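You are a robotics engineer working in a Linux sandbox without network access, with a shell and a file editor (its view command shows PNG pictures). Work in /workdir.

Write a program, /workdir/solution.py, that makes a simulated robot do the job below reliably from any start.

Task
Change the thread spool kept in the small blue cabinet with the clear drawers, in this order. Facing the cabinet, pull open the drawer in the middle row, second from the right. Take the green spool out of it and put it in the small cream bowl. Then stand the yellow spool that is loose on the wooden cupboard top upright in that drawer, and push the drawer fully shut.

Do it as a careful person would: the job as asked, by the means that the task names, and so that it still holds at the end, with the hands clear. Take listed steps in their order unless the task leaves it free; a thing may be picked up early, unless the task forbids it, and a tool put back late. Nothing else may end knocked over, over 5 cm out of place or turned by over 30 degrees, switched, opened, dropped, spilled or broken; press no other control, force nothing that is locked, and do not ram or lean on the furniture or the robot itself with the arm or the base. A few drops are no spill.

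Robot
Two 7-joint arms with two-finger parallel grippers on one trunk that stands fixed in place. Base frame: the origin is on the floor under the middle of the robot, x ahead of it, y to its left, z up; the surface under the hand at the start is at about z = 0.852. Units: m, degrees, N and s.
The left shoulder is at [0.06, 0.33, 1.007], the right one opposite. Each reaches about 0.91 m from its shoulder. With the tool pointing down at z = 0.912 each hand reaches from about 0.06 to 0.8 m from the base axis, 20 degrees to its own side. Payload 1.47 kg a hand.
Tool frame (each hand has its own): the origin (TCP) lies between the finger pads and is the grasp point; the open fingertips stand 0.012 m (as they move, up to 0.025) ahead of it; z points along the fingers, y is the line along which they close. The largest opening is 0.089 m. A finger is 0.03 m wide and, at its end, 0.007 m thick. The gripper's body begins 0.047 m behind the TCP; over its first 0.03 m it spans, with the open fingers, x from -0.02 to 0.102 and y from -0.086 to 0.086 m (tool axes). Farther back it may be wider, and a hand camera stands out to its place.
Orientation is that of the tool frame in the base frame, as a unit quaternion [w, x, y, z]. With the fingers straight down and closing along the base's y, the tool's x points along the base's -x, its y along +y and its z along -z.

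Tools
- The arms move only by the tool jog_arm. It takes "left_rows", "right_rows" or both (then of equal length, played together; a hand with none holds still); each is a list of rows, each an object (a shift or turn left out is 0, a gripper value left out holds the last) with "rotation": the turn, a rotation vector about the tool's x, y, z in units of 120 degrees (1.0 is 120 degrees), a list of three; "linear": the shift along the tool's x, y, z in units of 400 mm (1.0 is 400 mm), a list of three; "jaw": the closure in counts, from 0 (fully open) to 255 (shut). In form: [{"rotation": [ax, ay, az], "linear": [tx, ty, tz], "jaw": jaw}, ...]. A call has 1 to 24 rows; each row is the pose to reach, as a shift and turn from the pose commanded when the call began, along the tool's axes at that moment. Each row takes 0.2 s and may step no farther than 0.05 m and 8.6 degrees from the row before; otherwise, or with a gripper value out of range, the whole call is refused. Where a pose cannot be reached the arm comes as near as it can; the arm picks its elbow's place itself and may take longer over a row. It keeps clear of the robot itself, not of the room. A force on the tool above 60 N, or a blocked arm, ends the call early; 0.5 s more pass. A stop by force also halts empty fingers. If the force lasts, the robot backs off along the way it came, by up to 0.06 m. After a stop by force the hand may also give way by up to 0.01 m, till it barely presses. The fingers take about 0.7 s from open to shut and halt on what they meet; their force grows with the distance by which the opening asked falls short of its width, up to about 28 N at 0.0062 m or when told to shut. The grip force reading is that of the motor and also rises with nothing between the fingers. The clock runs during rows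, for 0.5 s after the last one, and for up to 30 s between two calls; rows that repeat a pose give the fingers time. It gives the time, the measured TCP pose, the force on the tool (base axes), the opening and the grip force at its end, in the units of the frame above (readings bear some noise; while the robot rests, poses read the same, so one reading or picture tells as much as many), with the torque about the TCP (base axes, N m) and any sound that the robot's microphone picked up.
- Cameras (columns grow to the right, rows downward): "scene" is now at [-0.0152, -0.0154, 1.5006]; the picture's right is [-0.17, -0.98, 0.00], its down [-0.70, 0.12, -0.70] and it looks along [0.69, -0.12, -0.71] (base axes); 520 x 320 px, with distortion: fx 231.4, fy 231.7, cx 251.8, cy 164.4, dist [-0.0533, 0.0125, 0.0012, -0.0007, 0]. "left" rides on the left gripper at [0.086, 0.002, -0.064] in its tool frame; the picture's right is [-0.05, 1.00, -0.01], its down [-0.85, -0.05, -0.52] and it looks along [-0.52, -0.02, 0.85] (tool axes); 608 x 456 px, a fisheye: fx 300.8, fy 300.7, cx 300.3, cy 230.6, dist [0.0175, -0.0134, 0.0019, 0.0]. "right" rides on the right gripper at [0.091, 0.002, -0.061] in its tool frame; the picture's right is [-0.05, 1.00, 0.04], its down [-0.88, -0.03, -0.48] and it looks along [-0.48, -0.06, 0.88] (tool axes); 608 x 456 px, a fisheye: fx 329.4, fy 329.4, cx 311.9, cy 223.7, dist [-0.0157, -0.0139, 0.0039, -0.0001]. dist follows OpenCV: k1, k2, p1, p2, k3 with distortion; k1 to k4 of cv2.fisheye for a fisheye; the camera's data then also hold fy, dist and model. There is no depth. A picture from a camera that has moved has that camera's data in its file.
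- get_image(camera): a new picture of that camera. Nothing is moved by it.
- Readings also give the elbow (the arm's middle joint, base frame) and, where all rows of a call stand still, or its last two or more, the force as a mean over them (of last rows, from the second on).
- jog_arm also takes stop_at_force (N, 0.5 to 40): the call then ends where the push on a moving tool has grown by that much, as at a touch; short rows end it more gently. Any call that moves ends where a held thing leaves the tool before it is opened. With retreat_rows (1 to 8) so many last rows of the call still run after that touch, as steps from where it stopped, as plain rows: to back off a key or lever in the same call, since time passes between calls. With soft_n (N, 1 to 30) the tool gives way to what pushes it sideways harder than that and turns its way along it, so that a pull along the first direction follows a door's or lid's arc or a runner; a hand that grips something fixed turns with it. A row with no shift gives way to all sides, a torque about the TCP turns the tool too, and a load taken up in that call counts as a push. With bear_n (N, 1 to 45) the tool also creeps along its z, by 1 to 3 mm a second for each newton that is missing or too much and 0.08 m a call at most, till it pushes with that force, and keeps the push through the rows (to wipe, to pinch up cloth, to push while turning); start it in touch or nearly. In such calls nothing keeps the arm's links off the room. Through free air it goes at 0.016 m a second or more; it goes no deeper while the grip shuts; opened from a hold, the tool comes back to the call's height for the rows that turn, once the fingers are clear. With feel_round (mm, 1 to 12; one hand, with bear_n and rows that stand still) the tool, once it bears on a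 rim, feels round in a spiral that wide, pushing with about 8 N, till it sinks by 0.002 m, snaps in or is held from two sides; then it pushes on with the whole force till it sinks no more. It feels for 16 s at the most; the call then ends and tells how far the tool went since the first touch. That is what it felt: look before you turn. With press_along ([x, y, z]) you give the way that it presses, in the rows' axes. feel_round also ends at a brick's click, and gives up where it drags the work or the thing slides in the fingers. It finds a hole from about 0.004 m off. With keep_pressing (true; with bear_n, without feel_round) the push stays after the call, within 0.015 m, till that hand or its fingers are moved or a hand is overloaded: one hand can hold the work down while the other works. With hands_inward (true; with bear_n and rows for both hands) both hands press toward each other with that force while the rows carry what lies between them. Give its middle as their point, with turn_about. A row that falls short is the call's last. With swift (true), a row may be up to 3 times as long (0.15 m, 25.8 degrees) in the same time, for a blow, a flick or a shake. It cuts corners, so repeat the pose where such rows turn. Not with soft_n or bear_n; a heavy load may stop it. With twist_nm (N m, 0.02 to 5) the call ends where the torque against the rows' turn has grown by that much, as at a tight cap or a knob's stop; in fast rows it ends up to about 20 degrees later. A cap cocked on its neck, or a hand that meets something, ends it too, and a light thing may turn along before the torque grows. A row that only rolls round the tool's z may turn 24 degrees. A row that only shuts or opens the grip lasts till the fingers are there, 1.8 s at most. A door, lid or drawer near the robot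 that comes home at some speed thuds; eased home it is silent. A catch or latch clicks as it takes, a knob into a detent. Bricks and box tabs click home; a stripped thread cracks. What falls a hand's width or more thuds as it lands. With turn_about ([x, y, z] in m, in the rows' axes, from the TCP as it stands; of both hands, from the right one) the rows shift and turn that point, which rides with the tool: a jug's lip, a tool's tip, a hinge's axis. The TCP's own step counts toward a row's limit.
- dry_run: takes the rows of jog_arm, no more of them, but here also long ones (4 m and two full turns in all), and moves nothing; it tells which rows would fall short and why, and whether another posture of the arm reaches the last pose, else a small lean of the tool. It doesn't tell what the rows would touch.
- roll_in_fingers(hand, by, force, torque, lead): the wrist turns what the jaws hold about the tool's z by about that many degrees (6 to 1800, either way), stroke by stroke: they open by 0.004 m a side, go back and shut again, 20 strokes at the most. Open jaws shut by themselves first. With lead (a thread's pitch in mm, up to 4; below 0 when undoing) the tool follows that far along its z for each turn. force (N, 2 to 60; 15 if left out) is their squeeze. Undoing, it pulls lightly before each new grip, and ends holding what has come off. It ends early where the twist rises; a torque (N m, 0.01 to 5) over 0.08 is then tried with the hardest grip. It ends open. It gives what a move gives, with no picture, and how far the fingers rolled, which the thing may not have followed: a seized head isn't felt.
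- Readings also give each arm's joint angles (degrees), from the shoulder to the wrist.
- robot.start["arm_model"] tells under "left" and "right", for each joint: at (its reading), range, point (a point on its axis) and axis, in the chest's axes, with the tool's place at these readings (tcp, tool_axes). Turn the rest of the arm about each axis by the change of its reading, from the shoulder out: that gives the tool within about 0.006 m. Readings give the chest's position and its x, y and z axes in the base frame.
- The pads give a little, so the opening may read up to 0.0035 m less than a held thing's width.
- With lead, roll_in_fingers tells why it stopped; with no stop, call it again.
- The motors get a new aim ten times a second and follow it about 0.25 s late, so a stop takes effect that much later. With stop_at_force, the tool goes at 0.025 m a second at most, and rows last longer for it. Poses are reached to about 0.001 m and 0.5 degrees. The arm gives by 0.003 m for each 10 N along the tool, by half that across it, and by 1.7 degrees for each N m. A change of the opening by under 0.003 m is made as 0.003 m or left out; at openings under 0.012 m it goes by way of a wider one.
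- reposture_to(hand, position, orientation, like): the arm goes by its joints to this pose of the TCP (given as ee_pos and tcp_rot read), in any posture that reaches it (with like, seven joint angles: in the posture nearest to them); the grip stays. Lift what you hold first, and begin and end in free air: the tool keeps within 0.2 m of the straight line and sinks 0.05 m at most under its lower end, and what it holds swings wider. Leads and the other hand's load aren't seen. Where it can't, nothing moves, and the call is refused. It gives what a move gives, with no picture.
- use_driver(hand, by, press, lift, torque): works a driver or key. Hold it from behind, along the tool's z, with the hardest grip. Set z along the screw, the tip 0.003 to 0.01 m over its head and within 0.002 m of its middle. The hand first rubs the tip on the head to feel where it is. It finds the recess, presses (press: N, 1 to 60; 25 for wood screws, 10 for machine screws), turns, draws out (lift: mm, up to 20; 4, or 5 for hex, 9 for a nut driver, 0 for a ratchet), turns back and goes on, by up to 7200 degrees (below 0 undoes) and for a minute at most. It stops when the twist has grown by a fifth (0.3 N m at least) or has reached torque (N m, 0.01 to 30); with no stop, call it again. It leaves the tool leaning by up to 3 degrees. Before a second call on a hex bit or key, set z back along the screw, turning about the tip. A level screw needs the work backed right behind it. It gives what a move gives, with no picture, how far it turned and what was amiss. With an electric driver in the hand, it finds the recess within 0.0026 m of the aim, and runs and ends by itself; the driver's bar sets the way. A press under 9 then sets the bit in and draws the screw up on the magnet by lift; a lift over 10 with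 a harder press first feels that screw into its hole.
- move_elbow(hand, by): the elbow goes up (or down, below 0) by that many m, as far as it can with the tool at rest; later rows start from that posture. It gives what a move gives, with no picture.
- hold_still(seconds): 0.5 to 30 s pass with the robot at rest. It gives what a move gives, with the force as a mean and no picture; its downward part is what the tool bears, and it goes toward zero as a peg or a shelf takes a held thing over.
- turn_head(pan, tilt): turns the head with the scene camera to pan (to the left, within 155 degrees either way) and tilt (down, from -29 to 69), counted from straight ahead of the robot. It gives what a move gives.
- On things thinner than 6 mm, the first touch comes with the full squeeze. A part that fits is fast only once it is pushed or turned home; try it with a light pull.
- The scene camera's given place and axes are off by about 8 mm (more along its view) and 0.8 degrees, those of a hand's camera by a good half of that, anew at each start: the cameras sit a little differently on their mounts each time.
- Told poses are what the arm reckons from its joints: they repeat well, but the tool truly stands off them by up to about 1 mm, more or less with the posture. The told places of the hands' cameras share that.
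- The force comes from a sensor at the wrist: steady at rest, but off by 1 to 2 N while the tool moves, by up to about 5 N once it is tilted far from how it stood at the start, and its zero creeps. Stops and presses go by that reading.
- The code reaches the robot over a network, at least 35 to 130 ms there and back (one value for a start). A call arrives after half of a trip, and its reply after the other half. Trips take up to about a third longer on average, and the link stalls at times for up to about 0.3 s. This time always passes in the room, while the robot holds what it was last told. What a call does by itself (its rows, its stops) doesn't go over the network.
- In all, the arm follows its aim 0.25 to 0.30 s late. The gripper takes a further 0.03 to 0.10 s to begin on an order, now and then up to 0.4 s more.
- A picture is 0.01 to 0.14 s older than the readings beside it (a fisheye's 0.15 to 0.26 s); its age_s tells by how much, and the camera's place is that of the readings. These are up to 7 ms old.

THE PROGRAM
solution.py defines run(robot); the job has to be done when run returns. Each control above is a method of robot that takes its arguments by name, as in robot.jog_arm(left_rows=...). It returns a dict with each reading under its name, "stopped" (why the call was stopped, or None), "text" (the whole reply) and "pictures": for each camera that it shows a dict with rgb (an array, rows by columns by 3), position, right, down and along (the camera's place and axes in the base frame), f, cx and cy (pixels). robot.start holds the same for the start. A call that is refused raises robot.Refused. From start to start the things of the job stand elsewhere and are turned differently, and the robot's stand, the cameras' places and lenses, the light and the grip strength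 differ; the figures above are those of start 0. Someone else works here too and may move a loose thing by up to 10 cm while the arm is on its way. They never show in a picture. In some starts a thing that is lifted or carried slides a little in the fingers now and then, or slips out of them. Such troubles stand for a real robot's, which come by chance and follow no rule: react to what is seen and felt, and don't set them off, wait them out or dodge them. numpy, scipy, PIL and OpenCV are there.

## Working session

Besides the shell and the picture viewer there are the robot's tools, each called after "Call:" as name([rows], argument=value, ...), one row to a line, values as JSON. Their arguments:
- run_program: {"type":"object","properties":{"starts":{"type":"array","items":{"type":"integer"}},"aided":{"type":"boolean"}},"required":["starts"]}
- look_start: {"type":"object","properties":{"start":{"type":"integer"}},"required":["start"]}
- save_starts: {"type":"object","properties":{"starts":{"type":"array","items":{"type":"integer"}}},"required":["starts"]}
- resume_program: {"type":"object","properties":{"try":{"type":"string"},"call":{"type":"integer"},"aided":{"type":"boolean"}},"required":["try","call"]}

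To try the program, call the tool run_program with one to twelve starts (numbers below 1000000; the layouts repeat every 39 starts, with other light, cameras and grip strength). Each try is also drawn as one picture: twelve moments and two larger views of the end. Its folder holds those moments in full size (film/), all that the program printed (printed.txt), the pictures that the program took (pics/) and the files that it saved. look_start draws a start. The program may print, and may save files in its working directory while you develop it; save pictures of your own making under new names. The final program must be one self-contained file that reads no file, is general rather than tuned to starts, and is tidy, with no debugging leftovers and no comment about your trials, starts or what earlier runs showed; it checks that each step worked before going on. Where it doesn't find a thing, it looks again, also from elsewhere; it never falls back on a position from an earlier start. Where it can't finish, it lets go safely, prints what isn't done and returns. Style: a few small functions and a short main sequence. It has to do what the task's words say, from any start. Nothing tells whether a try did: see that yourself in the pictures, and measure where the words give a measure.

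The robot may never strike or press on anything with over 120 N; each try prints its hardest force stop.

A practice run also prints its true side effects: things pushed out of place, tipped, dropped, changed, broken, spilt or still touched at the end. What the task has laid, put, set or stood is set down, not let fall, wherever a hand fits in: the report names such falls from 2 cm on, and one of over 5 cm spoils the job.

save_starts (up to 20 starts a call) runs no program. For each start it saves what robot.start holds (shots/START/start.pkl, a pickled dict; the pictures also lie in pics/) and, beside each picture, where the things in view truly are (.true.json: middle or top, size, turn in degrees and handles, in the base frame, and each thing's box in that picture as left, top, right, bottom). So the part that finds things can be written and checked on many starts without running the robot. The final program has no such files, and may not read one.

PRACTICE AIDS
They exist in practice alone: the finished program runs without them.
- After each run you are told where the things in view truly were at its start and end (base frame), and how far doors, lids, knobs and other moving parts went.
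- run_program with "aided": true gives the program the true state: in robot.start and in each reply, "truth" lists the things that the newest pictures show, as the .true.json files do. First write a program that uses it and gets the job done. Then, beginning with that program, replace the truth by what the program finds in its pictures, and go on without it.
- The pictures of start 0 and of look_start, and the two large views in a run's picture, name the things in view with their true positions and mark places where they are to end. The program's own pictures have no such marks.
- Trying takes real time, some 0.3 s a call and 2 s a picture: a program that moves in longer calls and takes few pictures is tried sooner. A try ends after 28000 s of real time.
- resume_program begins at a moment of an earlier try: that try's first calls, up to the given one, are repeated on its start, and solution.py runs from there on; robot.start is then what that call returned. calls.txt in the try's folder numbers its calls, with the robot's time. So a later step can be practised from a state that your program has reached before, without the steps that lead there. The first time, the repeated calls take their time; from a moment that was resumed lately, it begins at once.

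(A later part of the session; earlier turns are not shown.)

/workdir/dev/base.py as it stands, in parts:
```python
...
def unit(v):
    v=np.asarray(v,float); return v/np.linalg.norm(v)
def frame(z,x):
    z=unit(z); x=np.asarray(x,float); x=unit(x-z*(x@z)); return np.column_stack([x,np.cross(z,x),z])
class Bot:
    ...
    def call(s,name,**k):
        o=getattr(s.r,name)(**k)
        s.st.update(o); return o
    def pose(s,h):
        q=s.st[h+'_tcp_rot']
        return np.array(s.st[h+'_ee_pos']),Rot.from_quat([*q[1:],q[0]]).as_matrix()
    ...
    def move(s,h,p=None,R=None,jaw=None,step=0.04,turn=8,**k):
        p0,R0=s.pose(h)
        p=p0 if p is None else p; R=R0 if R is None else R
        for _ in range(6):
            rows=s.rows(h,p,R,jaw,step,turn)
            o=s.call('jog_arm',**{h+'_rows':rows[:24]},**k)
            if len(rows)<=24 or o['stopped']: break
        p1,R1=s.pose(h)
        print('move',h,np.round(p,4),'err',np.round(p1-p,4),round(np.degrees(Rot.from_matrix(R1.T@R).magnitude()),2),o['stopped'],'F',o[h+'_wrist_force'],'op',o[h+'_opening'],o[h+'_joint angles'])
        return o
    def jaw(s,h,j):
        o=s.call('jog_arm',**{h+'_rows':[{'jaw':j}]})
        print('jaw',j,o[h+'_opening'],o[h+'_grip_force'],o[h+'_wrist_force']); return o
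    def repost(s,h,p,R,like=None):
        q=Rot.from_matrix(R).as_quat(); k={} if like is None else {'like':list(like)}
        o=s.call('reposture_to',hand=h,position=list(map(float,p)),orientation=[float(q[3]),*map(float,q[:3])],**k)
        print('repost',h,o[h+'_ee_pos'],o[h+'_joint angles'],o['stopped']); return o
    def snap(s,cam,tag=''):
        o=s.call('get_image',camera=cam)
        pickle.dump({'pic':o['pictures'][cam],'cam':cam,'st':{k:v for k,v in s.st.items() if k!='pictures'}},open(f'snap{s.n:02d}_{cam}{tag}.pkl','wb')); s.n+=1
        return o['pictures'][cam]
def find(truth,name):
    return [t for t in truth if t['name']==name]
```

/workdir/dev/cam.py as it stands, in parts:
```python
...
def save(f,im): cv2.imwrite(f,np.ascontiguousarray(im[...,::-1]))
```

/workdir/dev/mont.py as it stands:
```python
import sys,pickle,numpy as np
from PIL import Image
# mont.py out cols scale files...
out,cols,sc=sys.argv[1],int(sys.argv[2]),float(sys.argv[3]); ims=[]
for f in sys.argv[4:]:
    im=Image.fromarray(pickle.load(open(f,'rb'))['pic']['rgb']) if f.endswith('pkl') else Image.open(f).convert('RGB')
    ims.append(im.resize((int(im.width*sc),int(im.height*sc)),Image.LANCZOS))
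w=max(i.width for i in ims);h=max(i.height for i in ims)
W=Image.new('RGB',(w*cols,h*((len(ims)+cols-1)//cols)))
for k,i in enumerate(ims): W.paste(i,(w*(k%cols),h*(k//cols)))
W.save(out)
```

View /workdir/m.png

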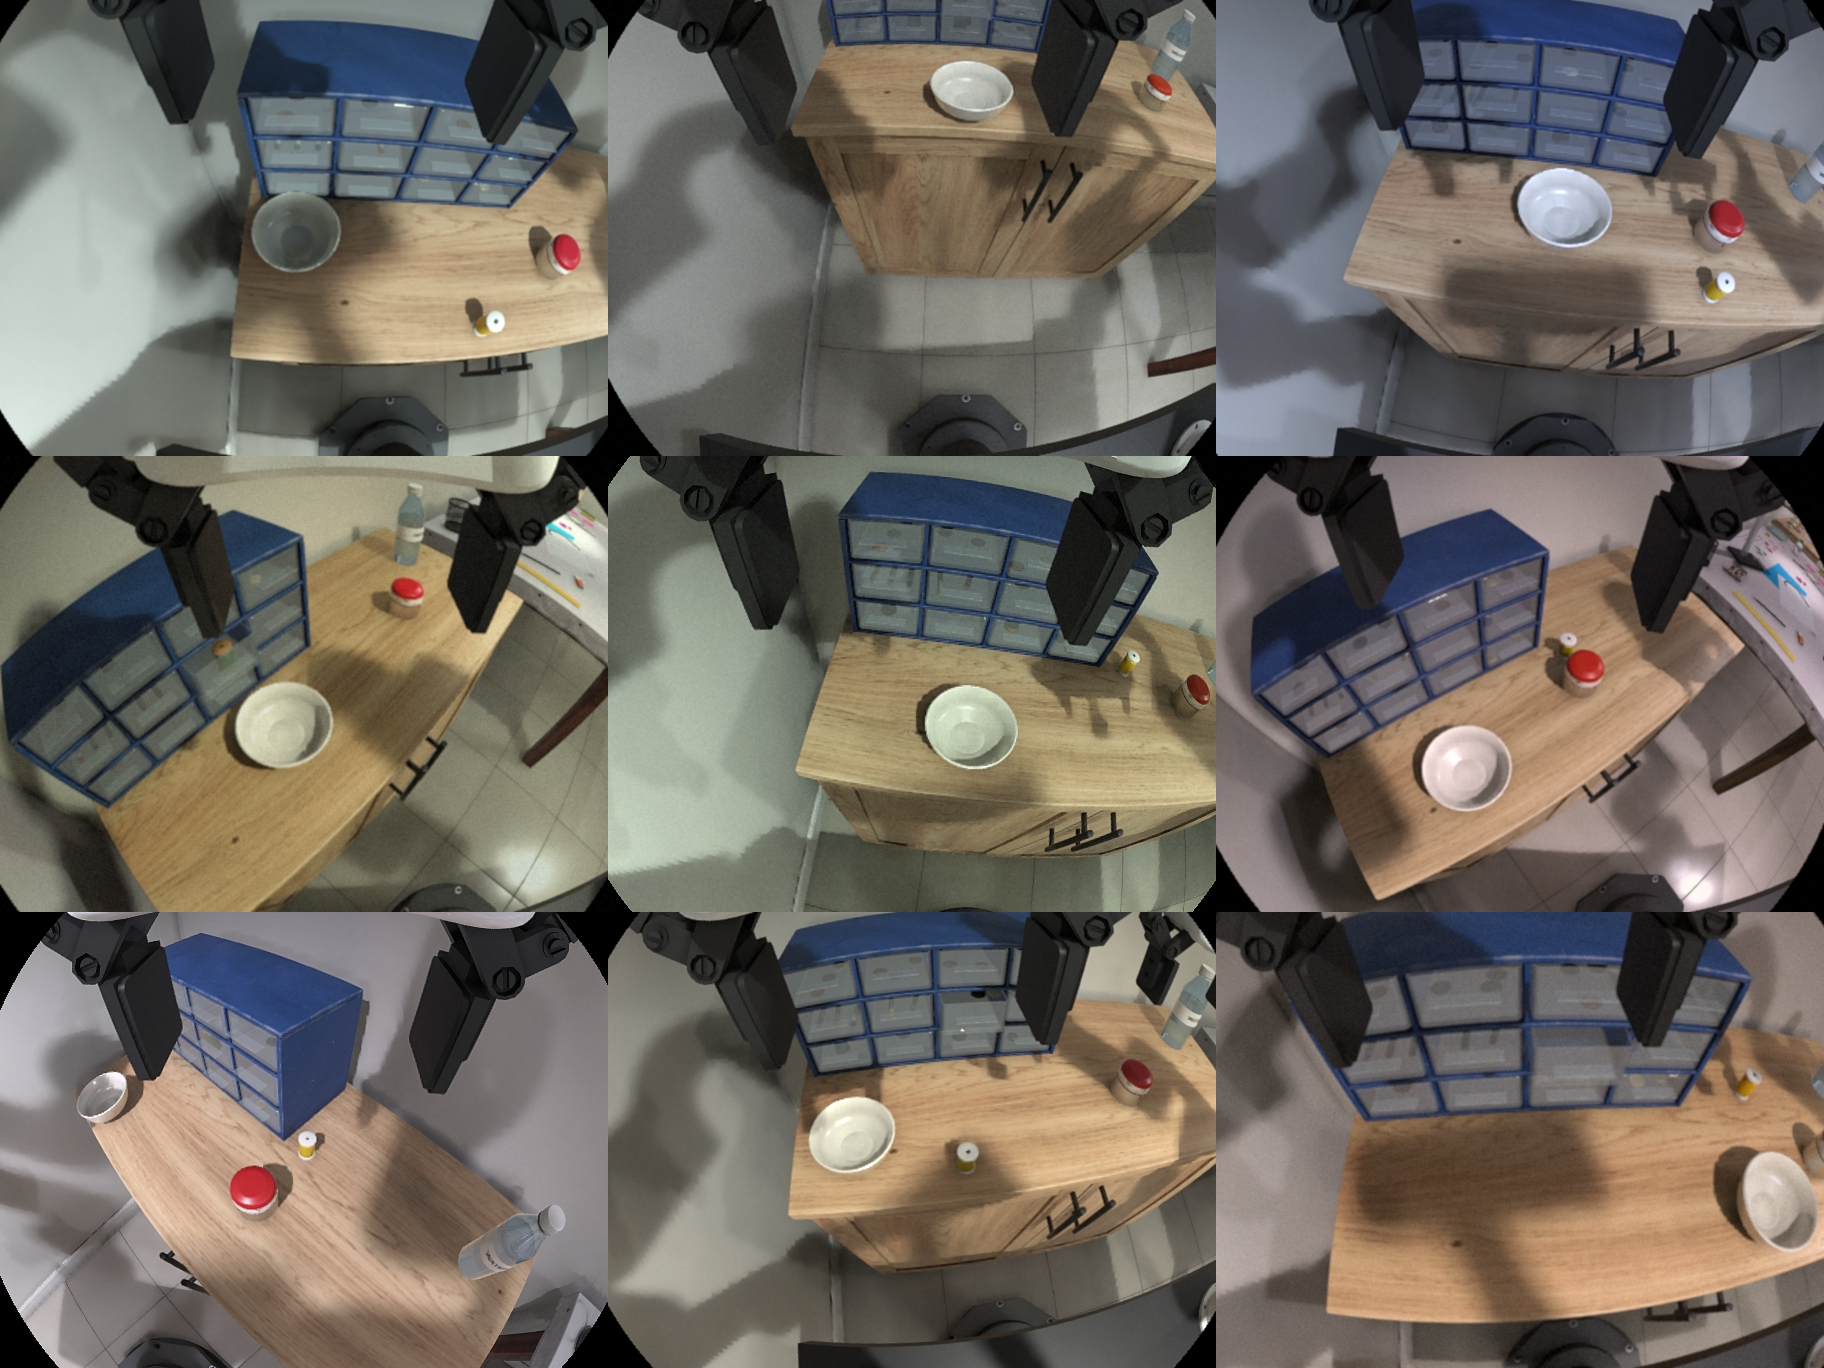

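View /workdir/m2.png

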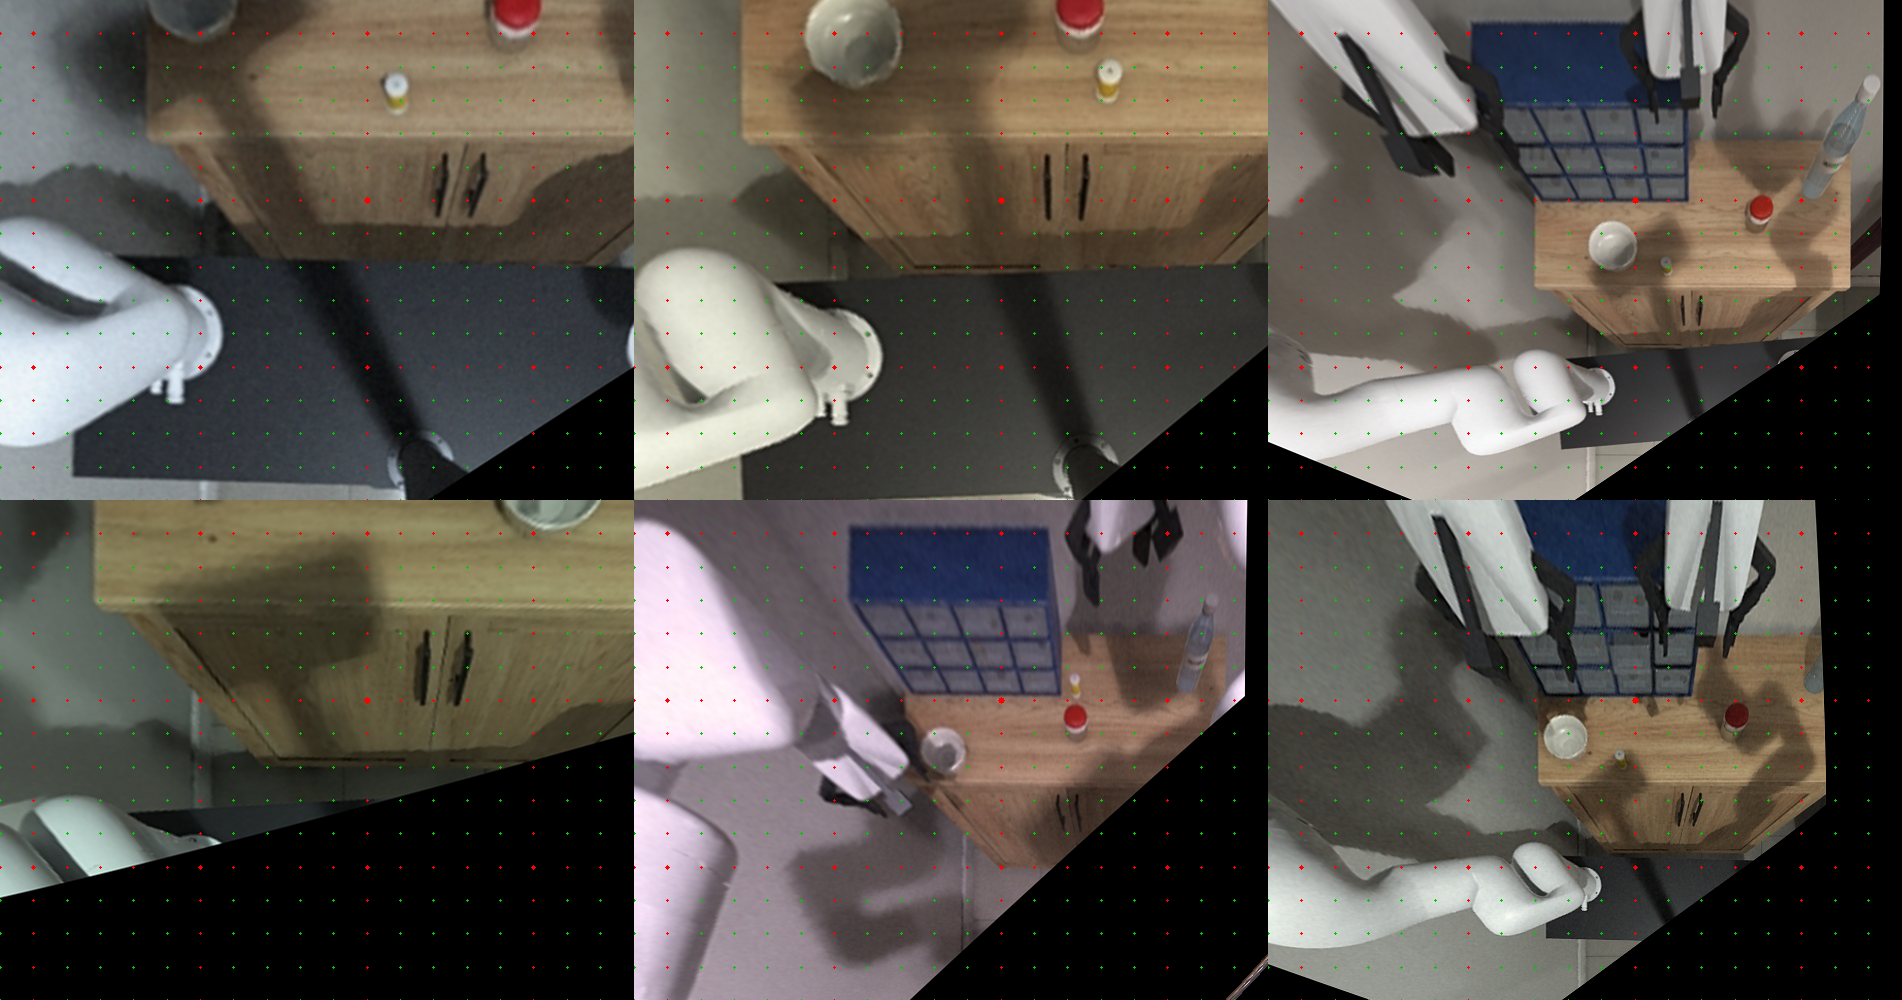

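```bash
cd /workdir; cat > dev/kin.py <<'E'
def fk(m,chest,q):
    q=np.atleast_2d(q); n=len(q); R=np.tile(np.eye(3),(n,1,1)); t=np.tile(np.asarray(chest,float),(n,1)); P=[];A=[]
    for j in range(7):
        p=np.array(m['point'][j]); a=unit(m['axis'][j])
        P.append(R@p+t); A.append(R@a)
        R=R@Rot.from_rotvec(np.radians(q[:,j]-m['at'][j])[:,None]*a).as_matrix(); t=P[-1]-R@p
    return R@np.array(m['tcp'])+t,R@np.array(m['tool_axes']).T,np.stack(P,1),np.stack(A,1)
def ik(m,chest,p,R,q3=0):
    p=np.atleast_2d(p); R=R.reshape(-1,3,3); n=len(p); sh=np.array(m['point'][0])+chest
    w=p-0.2*R[:,:,2]-sh; az=np.degrees(np.arctan2(w[:,1],w[:,0]))
    q=np.tile([0,0,q3,100,0,80,0.],(n,1)); q[:,0]=az*m['axis'][0][2]-q3
    _,R1,_,A=fk(m,chest,q)
    q[:,6]=np.degrees(np.arctan2(np.sum(np.cross(R1[:,:,1],R[:,:,1])*A[:,6],1),np.sum(R1[:,:,1]*R[:,:,1],1)))
    for i in range(30):
        p1,R1,P,A=fk(m,chest,q)
        e=np.hstack([p-p1,0.2*Rot.from_matrix(R@R1.transpose(0,2,1)).as_rotvec()])
        J=np.concatenate([np.cross(A,p1[:,None]-P),0.2*A],2); J[:,2]=0
        d=np.degrees(J@np.linalg.solve(J.transpose(0,2,1)@J+1e-4*np.eye(6),e[...,None]))[...,0]
        q+=d/np.maximum(1,np.abs(d).max(1,keepdims=True)/15)
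    return (q+180)%360-180,np.linalg.norm(e,axis=1)
E
cat > dev/e2.py <<'E'
up=np.array([0,0,1.])
def setup(robot):
    global b,H,out,rt,k,Rp,T,d
    b=Bot(robot)
    T=robot.start['truth'] 
    d=find(T,'middle third trimmings cabinet drawer')[0]
    H=np.array(d['handles'][0]); out=unit(d['axis']); rt=np.cross(up,out); k=d['shut_open'][1]/0.132
    def Rp(deg,yaw=0): 
        a=np.radians(deg); return Rot.from_euler('z',yaw,degrees=True).as_matrix()@frame(-out*np.sin(a)-up*np.cos(a),out*np.cos(a)-up*np.sin(a))
def go(h,p,R):
    q,e=ik(b.r.start['arm_model'][h],b.st['chest position'],np.array(p),R); print('ik',q.round(1),e.round(4),b.st['clock'])
    b.repost(h,p,R,q[0]); print(b.st['clock'])
def run(robot):
    setup(robot)
    go('right',[0.33,-0.25,1.22],frame([0,0,-1],[-1,0.3,0]))
    go('left',H+out*0.12+up*0.12,Rp(20)); b.snap('left')
    R=Rp(35); corner=R@np.array([-0.015,0,0.018])
    b.move('left',H+out*0.03-corner-up*0.003,R,jaw=45); b.snap('left')
    b.move('left',H-out*0.02-corner-up*0.003,R,step=0.003,stop_at_force=3)
    p,_=b.pose('left'); print('touch',(p+corner-H)@out, b.st['text'][:200])
    b.move('left',H-out*0.004-corner-up*0.003,R)
    b.jaw('left',255); b.snap('left')
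    p,_=b.pose('left')
    for s in (0.02,0.06,0.10,0.145):
        o=b.move('left',p+out*(s*k),R,step=0.01,stop_at_force=15); print((b.pose('left')[0]-p)@out,[t['now'] for t in find(o['truth'],d['name'])])
        if o['stopped']: break
    b.snap('left'); b.jaw('left',20)
    p,_=b.pose('left'); b.move('left',p+out*0.02+up*0.1,Rp(20))
    go('left',H+out*0.075+up*0.075,Rp(10)); b.snap('left')
    go('left',H+out*0.075+up*0.14,Rp(-10)); b.snap('left')
    go('left',H+out*0.11+up*0.10-rt*0.05,Rp(15,-70)); b.snap('left')
    go('left',H+out*0.11+up*0.05-rt*0.1,Rp(35,-85)); b.snap('left')
    go('left',H+out*0.11+up*0.12-rt*0.1,Rp(15,-70))
    go('left',H+out*0.075+up*0.1,Rp(20)); b.snap('left'); b.snap('scene')
    print([t for t in b.st['truth'] if 'spool' in t['name'] or 'middle third' in t['name']])
E
cat dev/base.py dev/kin.py dev/e2.py > solution.py
```

```text
(no output)
```

Call:
run_program(starts=[35], aided=true)

```text
start 35: the program ran to its end; ended at 40 s after 28 calls; force stops 0; side effects: none; picture: runs/004_start35/film.png
truly, at the start (base frame, m): middle third trimmings cabinet drawer middle [0.695, 0.118, 0.931], slid to 0.0 (shut 0.0, open 0.13); thread spool middle [0.721, 0.088, 0.939], turned -93.0 degrees; small bowl middle [0.621, -0.188, 0.857], turned -97.0 degrees; thread spool middle [0.378, -0.413, 0.857], turned -105.0 degrees; button middle [0.667, 0.101, 0.987], turned -85.0 degrees; dial middle [0.468, -0.338, 0.883], turned to 0.0 degrees (shut 0.0, open 355.0); button middle [0.657, 0.241, 0.987], turned -96.0 degrees; button middle [0.657, 0.001, 0.987], turned -88.0 degrees; top third trimmings cabinet drawer middle [0.695, 0.118, 1.001], slid to 0.0 (shut 0.0, open 0.13); button middle [0.698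, 0.138, 0.987], turned -46.0 degrees; drying timer middle [0.468, -0.338, 0.852], turned -96.0 degrees; water bottle cap middle [0.608, -0.405, 1.043], turned -96.0 degrees; top right trimmings cabinet drawer middle [0.685, 0.012, 1.001], slid to 0.0 (shut 0.0, open 0.13); button middle [0.697, 0.224, 0.987], turned -56.0 degrees; top second trimmings cabinet drawer middle [0.705, 0.223, 1.001], slid to 0.0 (shut 0.0, open 0.13); button middle [0.705, 0.026, 0.987], turned 169.0 degrees
truly, at the end (base frame, m): middle third trimmings cabinet drawer middle [0.566, 0.13, 0.931], slid to 0.1296 (shut 0.0, open 0.13); thread spool middle [0.592, 0.101, 0.939], turned -93.0 degrees; small bowl middle [0.621, -0.188, 0.857], turned -97.0 degrees; thread spool middle [0.378, -0.413, 0.857], turned -105.0 degrees; middle third trimmings cabinet drawer inside top [0.568, 0.13, 0.916], turned -96.0 degrees; button middle [0.667, 0.101, 0.987], turned -85.0 degrees; top third trimmings cabinet drawer middle [0.695, 0.118, 1.001], slid to 0.0 (shut 0.0, open 0.13); button middle [0.657, 0.241, 0.987], turned -96.0 degrees; button middle [0.698, 0.138, 0.987], turned -46.0 degrees; button middle [0.657, 0.001, 0.987], turned -88.0 degrees; top second trimmings cabinet drawer middle [0.705, 0.223, 1.001], slid to 0.0 (shut 0.0, open 0.13); top right trimmings cabinet drawer middle [0.685, 0.012, 1.001], slid to 0.0 (shut 0.0, open 0.13); button middle [0.705, 0.026, 0.987], turned 169.0 degrees; thread spool middle [0.667, 0.127, 0.869], turned -96.0 degrees; button middle [0.75, 0.127, 0.987], turned -62.0 degrees; crayon middle [0.706, 0.21, 0.92], turned -4.0 degrees
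truly, parts that move: middle third trimmings cabinet drawer slides from 0 (shut) to 130 (open) mm: 0 at the start, 0 to 129.6 on the way, 129.6 at the end; dial turns from 0 (shut) to 355 (open) degrees: 0 at the start, 0 to 0 on the way, 0 at the end; top third trimmings cabinet drawer slides from 0 (shut) to 130 (open) mm: 0 at the start, 0 to 0 on the way, 0 at the end; top right trimmings cabinet drawer slides from 0 (shut) to 130 (open) mm: 0 at the start, 0 to 0 on the way, 0 at the end; top second trimmings cabinet drawer slides from 0 (shut) to 130 (open) mm: 0 at the start, 0 to 0 on the way, 0 at the end; bottom third trimmings cabinet drawer slides from 0 (shut) to 130 (open) mm: 0 at the start, 0 to 0 on the way, 0 at the end; middle right trimmings cabinet drawer slides from 0 (shut) to 130 (open) mm: 0 at the start, 0 to 0 on the way, 0 at the end; middle second trimmings cabinet drawer slides from 0 (shut) to 130 (open) mm: 0 at the start, 0 to 0 on the way, 0 at the end
 0.08 None F [-0.4, -4.1, 0.1] op 0.0608 [20.1, -6.3, 2.1, 139.9, -36.1, 15.6, -131.1]
0.0593838195117322 [0.0595]
move left [0.4937 0.137  0.9502] err [ 0.0006 -0.0004 -0.0001] 0.21 None F [-0.4, -4.3, 0.3] op 0.0608 [21.0, -13.3, 2.9, 146.8, -36.6, 16.1, -129.2]
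0.09785195728525033 [0.0981]
move left [0.4496 0.1414 0.9502] err [ 0.0132 -0.0017 -0.0004] 0.18 stopped in row 5 (left hand): the force on the tool changed by as much as was asked; the commanded pose now lies on the row's line, as far along as the tool got F [0.7, -2.0, 1.4] op 0.0608 [22.1, -19.5, 3.6, 152.2, -36.5, 17.3, -127.5]
0.12950409030583013 [0.1296]
jaw 20 0.082 0.0 [-0.4, 0.4, 0.2]
move left [0.4428 0.1428 1.0504] err [-0.001  -0.0005 -0.0006] 0.09 None F [0.2, 0.3, -0.2] op 0.082 [35.6, -24.7, -5.0, 133.2, -13.0, 53.7, -148.9]
ik [[  23.7   -0.4    0.   110.9   -3.5   60.  -160.5]] [0.] 21.4
repost left [0.5353, 0.1331, 1.0219] [24.3, -0.4, -0.5, 111.1, -3.8, 59.8, -160.1] None
22.8
ik [[  21.1   17.2    0.    73.8    2.7   98.6 -164.4]] [0.] 22.8
repost left [0.535, 0.133, 1.0871] [21.8, 17.0, -0.8, 74.0, 2.9, 98.4, -164.5] None
24.5
ik [[ 11.7  -7.9   0.  114.9  14.6  67.  111. ]] [0.] 24.5
repost left [0.506, 0.1867, 1.0476] [16.4, -8.0, -4.4, 115.0, 14.1, 66.6, 111.3] None
30.7
ik [[ -4.1  -2.1   0.  119.3  37.3  70.7  70. ]] [0.] 30.7
repost left [0.5104, 0.2369, 0.9976] [-1.4, -2.3, -2.8, 119.5, 37.3, 70.5, 69.9] None
32.4
ik [[  5.   -8.4   0.  111.8  14.9  72.1 105.2]] [0.] 32.4
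repost left [0.5108, 0.2363, 1.0673] [1.0, -8.4, 3.7, 111.8, 15.5, 72.2, 104.9] None
34.0
ik [[  24.7   -7.3    0.   118.1   -8.3   50.5 -156.7]] [0.] 34.0
repost left [0.5355, 0.1328, 1.0467] [24.2, -7.2, 0.6, 118.0, -8.2, 50.6, -156.7] None
39.9
[{'name': 'middle third trimmings cabinet drawer', 'centre': [0.566, 0.13, 0.931], 'handles': [[0.481, 0.139, 0.947]], 'moves': 'slides', 'axis': [-1.0, 0.1, 0.0], 'now': 0.1296, 'shut_open': [0.0, 0.13]}, {'name': 'thread spool', 'centre': [0.592, 0.101, 0.939], 'size': [0.029, 0.029, 0.047], 'yaw': -93.0, 'tilt': 0, 'foot_top_z': [0.916, 0.963]}, {'name': 'thread spool', 'centre': [0.378, -0.413, 0.857], 'size': [0.029, 0.029, 0.047], 'yaw': -105.0, 'tilt': 0, 'foot_top_z': [0.834, 0.881]}, {'name': 'middle third trimmings cabinet drawer inside', 'top': [0.568, 0.13, 0.916], 'size': [0.091, 0.151], 'yaw': -96.0}, {'name': 'thread spool', 'centre': [0.667, 0.127, 0.869], 'size': [0.029, 0.029, 0.047], 'yaw': -96.0, 'tilt': 0, 'foot_top_z': [0.846, 0.893]}]
```

```bash
cd /workdir; head -22 runs/004_start35/printed.txt | cut -c1-330; python3 dev/mont.py m.png 3 1 $(find runs/004_start35 -name 'snap*.pkl'|sort|tail -n +2); python3 -c "
from PIL import Image; Image.open('m.png').rotate(180).save('m.png')"
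```

```text
ik [[  16.5  -29.2    0.   101.4   -0.   107.8 -146.8]] [0.] 0.0
repost right [0.3298, -0.2499, 1.2194] [18.1, -29.3, -1.0, 101.6, -0.4, 107.7, -146.3] None
1.6
ik [[  26.9  -15.9    0.   123.2   -8.8   54.3 -154.8]] [0.] 1.6
repost left [0.4909, 0.1382, 1.0661] [27.8, -15.6, -0.8, 122.9, -9.0, 54.8, -154.8] None
3.2
move left [0.5576 0.1312 0.9501] err [ 0.0002 -0.0013  0.0018] 0.47 None F [-0.2, 0.3, 0.5] op 0.0728 [20.1, -2.2, 1.2, 135.5, -36.2, 15.2, -131.8]
move left [0.6074 0.1263 0.9501] err [-0.011   0.0015  0.0002] 0.23 stopped in row 15 (left hand): the force on the tool changed by as much as was asked; the commanded pose now lies on the row's line, as far along as the tool got F [-1.3, 0.6, 0.2] op 0.0728 [19.2, 4.3, 1.1, 128.2, -32.4, 15.6, -136.5]
touch -0.008900044037560083 clock: 8.6
left_ee_pos: [0.5964, 0.1278, 0.9503]
left_tcp_rot: [0.301, 0.046, 0.952, -0.016]
left_wrist_force: [-1.3, 0.6, 0.2]
left_torque: [-0.02, -0.1, -0.01]
left_opening: 0.0728
left_grip_force: 
move left [0.5915 0.1279 0.9501] err [ 0.0003  0.0004 -0.0001] 0.22 None F [-0.1, 0.2, 0.0] op 0.0728 [19.3, 3.6, 1.1, 129.1, -32.8, 15.5, -135.9]
jaw 255 0.0608 21.4 [-0.4, -3.0, 2.1]
move left [0.5721 0.1292 0.9502] err [-0.0003 -0.0002  0.0001] 0.4 None F [0.1, -3.8, -0.1] op 0.0608 [19.6, 0.3, 1.5, 132.8, -33.3, 15.4, -135.1]
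0.019980346779416614 [0.0203]
move left [0.5329 0.1331 0.9502] err [-0.0003 -0.0001 -0.0003] 0.08 None F [-0.4, -4.1, 0.1] op 0.0608 [20.1, -6.3, 2.1, 139.9, -36.1, 15.6, -131.1]
0.0593838195117322 [0.0595]
move left [0.4937 0.137  0.9502] err [ 0.0006 -0.0004 -0.0001] 0.21 None F [-0.4, -4.3, 0.3] op 0.0608 [21.0, -13.3, 2.9, 146.8, -36.6, 16.1, -129.2]
```

View /workdir/m.png

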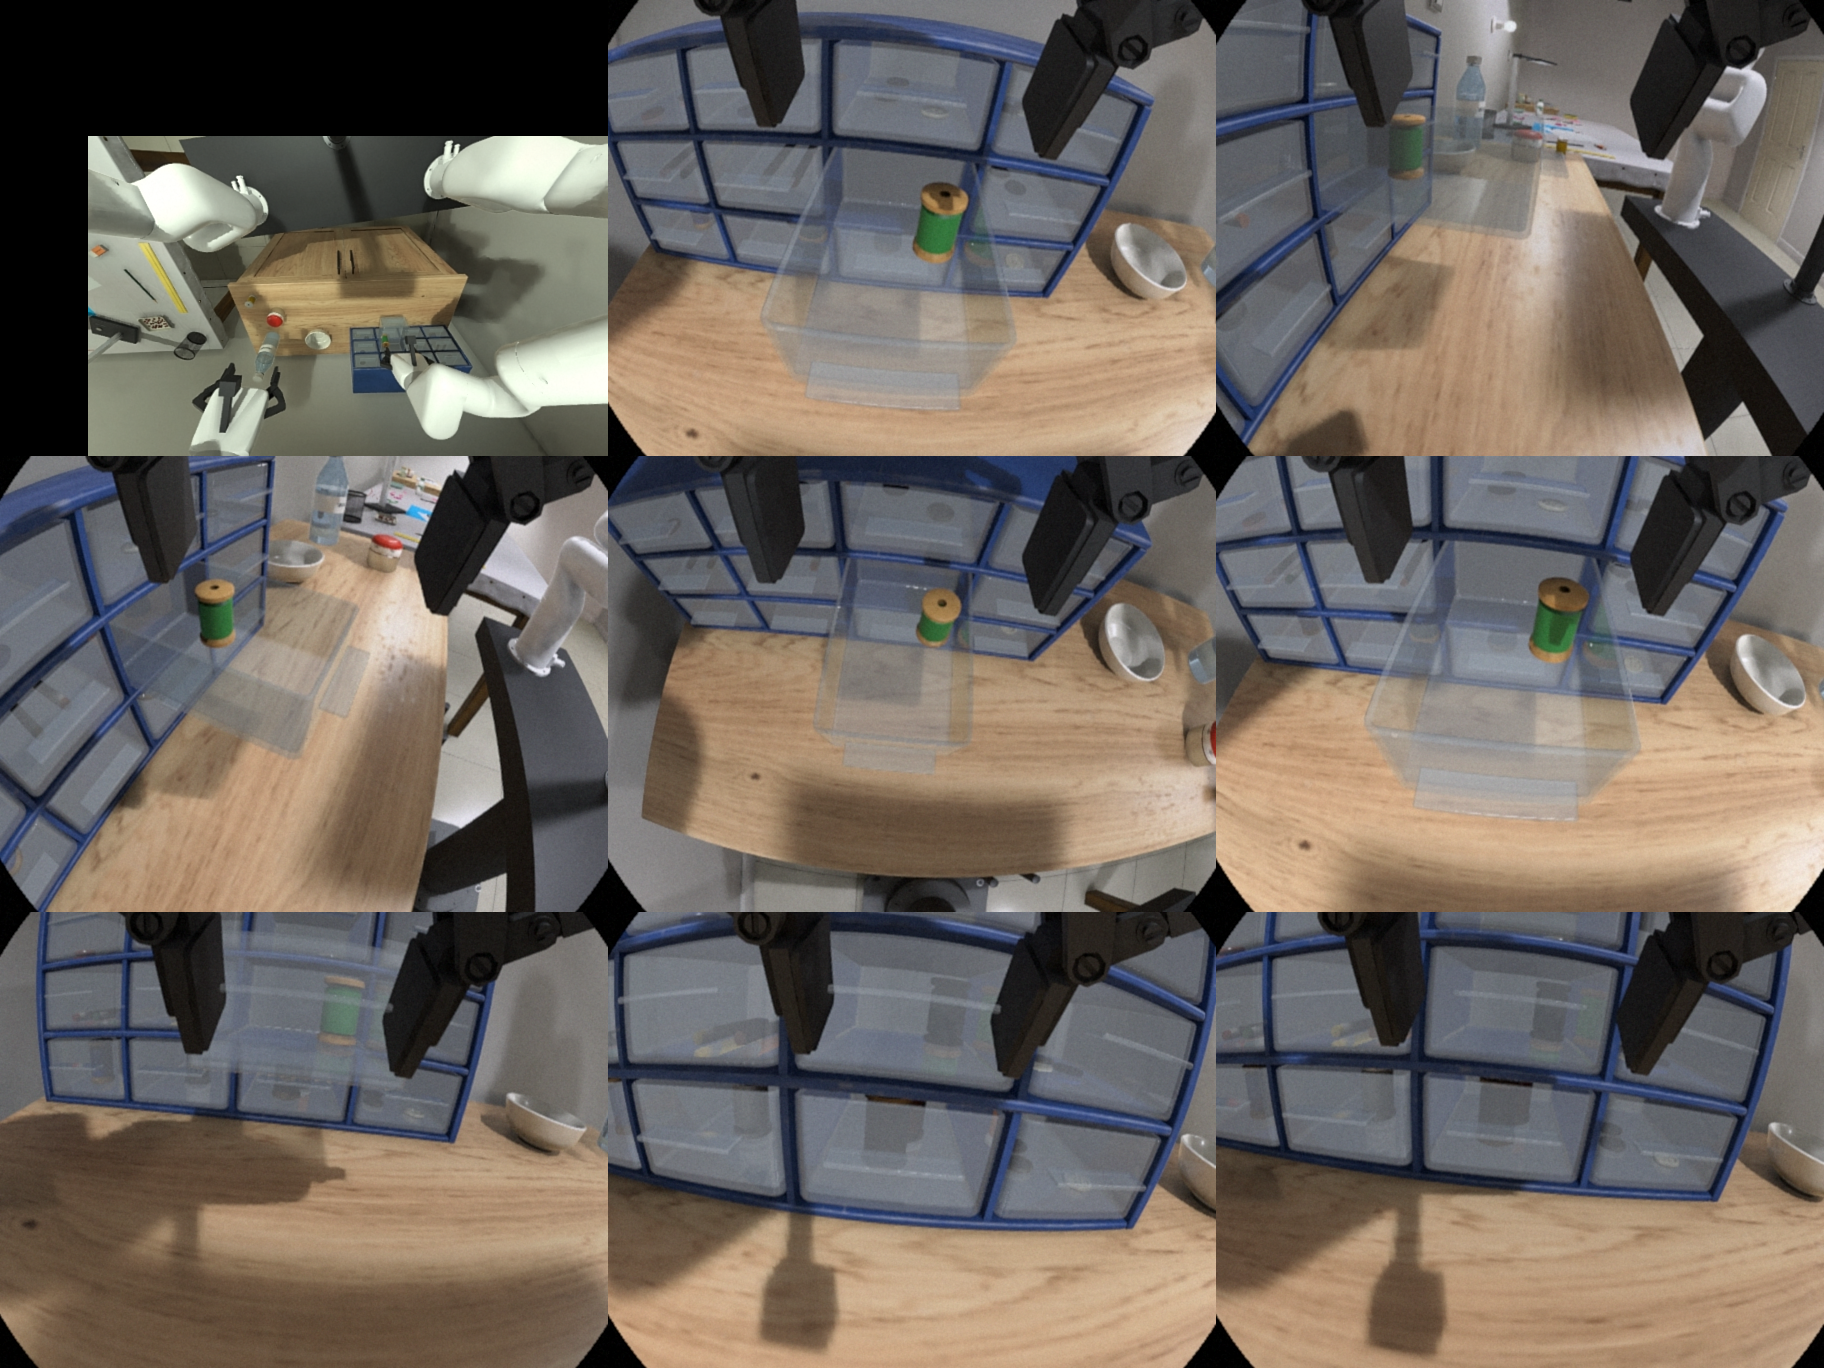

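```bash
cd /workdir; sed -n '1,/^def run/p' dev/e2.py | head -n -1 > dev/set.py; sed -i "s/o\['stopped'\],'F'/(o['stopped'] or '')[:16],'F'/; s/,o\[h+'_joint angles'\])$/)/" dev/base.py; cat > dev/e3.py <<'E'
def green():
    o=b.call('hold_still',seconds=0.5)
    g=[t for t in find(o['truth'],'thread spool') if abs(t['centre'][2]-H[2])<0.03 and abs((t['centre']-H)@rt)<0.05]
    print('   green',[(np.round([(t['centre']-H)@out,(t['centre']-H)@rt],4),t['tilt']) for t in g],o['left_wrist_force'],[t['now'] for t in find(o['truth'],d['name'])])
    return g[0] if g else None
def run(robot):
    setup(robot)
    g=green(); top=np.array([*g['centre'][:2],g['foot_top_z'][1]])
    b.jaw('left',250)
    # probe the rim
    R=Rp(0); p=H-out*0.04-rt*0.047*k+up*0.075
    b.move('left',p,R); b.move('left',p-up*0.04,R,step=0.002,stop_at_force=2); print('rim',b.pose('left')[0][2]-0.025-H[2]); b.move('left',p,R)
    R=Rp(25); c=R@np.array([0.015,0,0.0245])
    b.move('left',top-c+up*0.04+out*0.02,R)
    b.move('left',top-c+up*0.008+out*0.002,R); b.snap('left')
    b.move('left',top-c-up*0.01+out*0.002,R,step=0.001,stop_at_force=2); green()
    p,_=b.pose('left'); print('touch',p+c-top)
    b.move('left',p-up*0.0007,R); green()
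    for i in range(3):
        p,_=b.pose('left')
        b.move('left',p-rt*0.007,None,step=0.002); b.snap('left'); green()
    for i in range(3):
        p,_=b.pose('left')
        b.move('left',p+out*0.01,None,step=0.002); b.snap('left'); green()
    b.move('left',p+out*0.03+up*0.06,R,jaw=0); b.snap('left'); green()
E
cat dev/base.py dev/kin.py dev/set.py dev/e3.py > solution.py
```

```text
(no output)
```

Call:
resume_program(try="004_start35", call=27, aided=true)

```text
start 35: the program ran to its end; ended at 73 s after 33 calls; force stops 0; side effects: none; picture: runs/005_start35/film.png
truly, at the start (base frame, m): middle third trimmings cabinet drawer middle [0.695, 0.118, 0.931], slid to 0.0 (shut 0.0, open 0.13); thread spool middle [0.721, 0.088, 0.939], turned -93.0 degrees; small bowl middle [0.621, -0.188, 0.857], turned -97.0 degrees; thread spool middle [0.378, -0.413, 0.857], turned -105.0 degrees; button middle [0.667, 0.101, 0.987], turned -85.0 degrees; dial middle [0.468, -0.338, 0.883], turned to 0.0 degrees (shut 0.0, open 355.0); button middle [0.657, 0.241, 0.987], turned -96.0 degrees; button middle [0.657, 0.001, 0.987], turned -88.0 degrees; top third trimmings cabinet drawer middle [0.695, 0.118, 1.001], slid to 0.0 (shut 0.0, open 0.13); button middle [0.698, 0.138, 0.987], turned -46.0 degrees; drying timer middle [0.468, -0.338, 0.852], turned -96.0 degrees; water bottle cap middle [0.608, -0.405, 1.043], turned -96.0 degrees; top right trimmings cabinet drawer middle [0.685, 0.012, 1.001], slid to 0.0 (shut 0.0, open 0.13); button middle [0.697, 0.224, 0.987], turned -56.0 degrees; top second trimmings cabinet drawer middle [0.705, 0.223, 1.001], slid to 0.0 (shut 0.0, open 0.13); button middle [0.705, 0.026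, 0.987], turned 169.0 degrees
truly, at the end (base frame, m): middle third trimmings cabinet drawer middle [0.566, 0.13, 0.931], slid to 0.1295 (shut 0.0, open 0.13); thread spool middle [0.592, 0.101, 0.939], turned -93.0 degrees; small bowl middle [0.621, -0.188, 0.857], turned -97.0 degrees; thread spool middle [0.378, -0.413, 0.857], turned -105.0 degrees; middle third trimmings cabinet drawer inside top [0.568, 0.13, 0.916], turned -96.0 degrees; button middle [0.667, 0.101, 0.987], turned -85.0 degrees; top third trimmings cabinet drawer middle [0.695, 0.118, 1.001], slid to 0.0 (shut 0.0, open 0.13); button middle [0.698, 0.138, 0.987], turned -46.0 degrees; button middle [0.657, 0.241, 0.987], turned -96.0 degrees; button middle [0.657, 0.001, 0.987], turned -88.0 degrees; top right trimmings cabinet drawer middle [0.685, 0.012, 1.001], slid to 0.0 (shut 0.0, open 0.13); button middle [0.697, 0.224, 0.987], turned -56.0 degrees; top second trimmings cabinet drawer middle [0.705, 0.223, 1.001], slid to 0.0 (shut 0.0, open 0.13); button middle [0.705, 0.026, 0.987], turned 169.0 degrees; button middle [0.706, 0.249, 0.987], turned -30.0 degrees; button middle [0.75, 0.127, 0.987], turned -62.0 degrees
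truly, parts that move: middle third trimmings cabinet drawer slides from 0 (shut) to 130 (open) mm: 0 at the start, 0 to 129.6 on the way, 129.5 at the end; dial turns from 0 (shut) to 355 (open) degrees: 0 at the start, 0 to 0 on the way, 0 at the end; top third trimmings cabinet drawer slides from 0 (shut) to 130 (open) mm: 0 at the start, 0 to 0 on the way, 0 at the end; top right trimmings cabinet drawer slides from 0 (shut) to 130 (open) mm: 0 at the start, 0 to 0 on the way, 0 at the end; top second trimmings cabinet drawer slides from 0 (shut) to 130 (open) mm: 0 at the start, 0 to 0 on the way, 0 at the end; bottom third trimmings cabinet drawer slides from 0 (shut) to 130 (open) mm: 0 at the start, 0 to 0 on the way, 0 at the end; middle right trimmings cabinet drawer slides from 0 (shut) to 130 (open) mm: 0 at the start, 0 to 0 on the way, 0 at the end; middle second trimmings cabinet drawer slides from 0 (shut) to 130 (open) mm: 0 at the start, 0 to 0 on the way, 0 at the end
   green [(array([-0.1142,  0.0268]), 0)] [-0.2, -0.1, -0.1] [0.1296]
jaw 250 0.0012 0.0 [-0.3, 0.0, -0.2]
move left [0.5254 0.1811 1.022 ] err [-0.0007 -0.0002  0.0009] 0.23  F [-0.6, 0.3, 0.0] op 0.0012
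move left [0.5254 0.1811 0.982 ] err [-0.0003  0.0002  0.0133] 0.16 stopped in row 1 F [-0.2, -0.1, 0.7] op 0.0012
rim 0.023299999999999987
move left [0.5254 0.1811 1.022 ] err [0.0003 0.0011 0.0001] 0.41  F [-0.3, 0.2, 0.2] op 0.0012
move left [0.5753 0.1027 1.0315] err [-0.0004 -0.0012  0.0001] 0.22  F [0.2, 0.6, 0.5] op 0.0012
move left [0.5932 0.1009 0.9995] err [-0.0021  0.0006 -0.0006] 0.15  F [-5.3, 1.0, -2.2] op 0.0012
move left [0.5932 0.1009 0.9815] err [-0.0019  0.0006  0.017 ] 0.33 stopped in row 1 F [-4.3, 1.0, -0.2] op 0.0
   green [(array([-0.1142,  0.0268]), 0)] [-7.5, 2.3, 0.5] [0.1295]
touch [-0.00402439  0.00082244  0.00705619]
move left [0.5912 0.1015 0.9979] err [0.     0.     0.0007] 0.05  F [-7.6, 2.4, 0.6] op 0.0
   green [(array([-0.1142,  0.0268]), 0)] [-7.5, 2.4, 0.6] [0.1295]
move left [0.5919 0.1085 0.9986] err [-0.0004 -0.0036 -0.0006] 0.41 stopped in row 4 F [-0.8, 0.0, -0.2] op 0.0012
   green [(array([-0.1142,  0.0268]), 0)] [-0.5, 0.0, 0.2] [0.1295]
move left [0.5922 0.112  0.998 ] err [ 0.0002  0.0002 -0.0004] 0.0  F [-0.6, 0.5, 0.2] op 0.0012
   green [(array([-0.1142,  0.0268]), 0)] [-0.8, 0.9, 0.0] [0.1295]
move left [0.593  0.1189 0.9976] err [0.0002 0.0001 0.0001] 0.0  F [-0.6, 0.1, -0.2] op 0.0012
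   green [(array([-0.1142,  0.0268]), 0)] [-0.7, 0.4, 0.2] [0.1295]
move left [0.5832 0.1198 0.9976] err [0.0001 0.0003 0.0005] 0.0  F [-0.4, 0.4, 0.0] op 0.0012
   green [(array([-0.1142,  0.0268]), 0)] [-0.2, 0.4, 0.1] [0.1295]
move left [0.5734 0.1212 0.9978] err [ 0.0003 -0.0009  0.0002] 0.0  F [-0.2, 0.4, 0.1] op 0.0012
   green [(array([-0.1142,  0.0268]), 0)] [-0.2, 0.2, 0.1] [0.1295]
move left [0.5639 0.1214 0.9978] err [-0.0008  0.0006  0.    ] 0.0  F [-0.1, 0.1, 0.0] op 0.0012
   green [(array([-0.1142,  0.0268]), 0)] [-0.2, 0.4, -0.2] [0.1295]
move left [0.544  0.1234 1.0578] err [-0.0006 -0.0006 -0.0004] 0.17  F [-0.7, 0.6, -0.2] op 0.0888
   green [(array([-0.1142,  0.0268]), 0)] [-0.7, 0.4, 0.3] [0.1295]
```

```bash
cd /workdir; python3 - <<'E'
s=open('dev/e3.py').read()
a=s.index("    # probe the rim"); c=s.index("    R=Rp(25)")
s=s[:a]+s[c:]
s=s.replace("Rp(25)","Rp(30)").replace("out*0.002","out*0.006").replace("; b.snap('left'); green()","; green()")
open('dev/e3.py','w').write(s)
E
cat dev/base.py dev/kin.py dev/set.py dev/e3.py > solution.py
```

```text
(no output)
```

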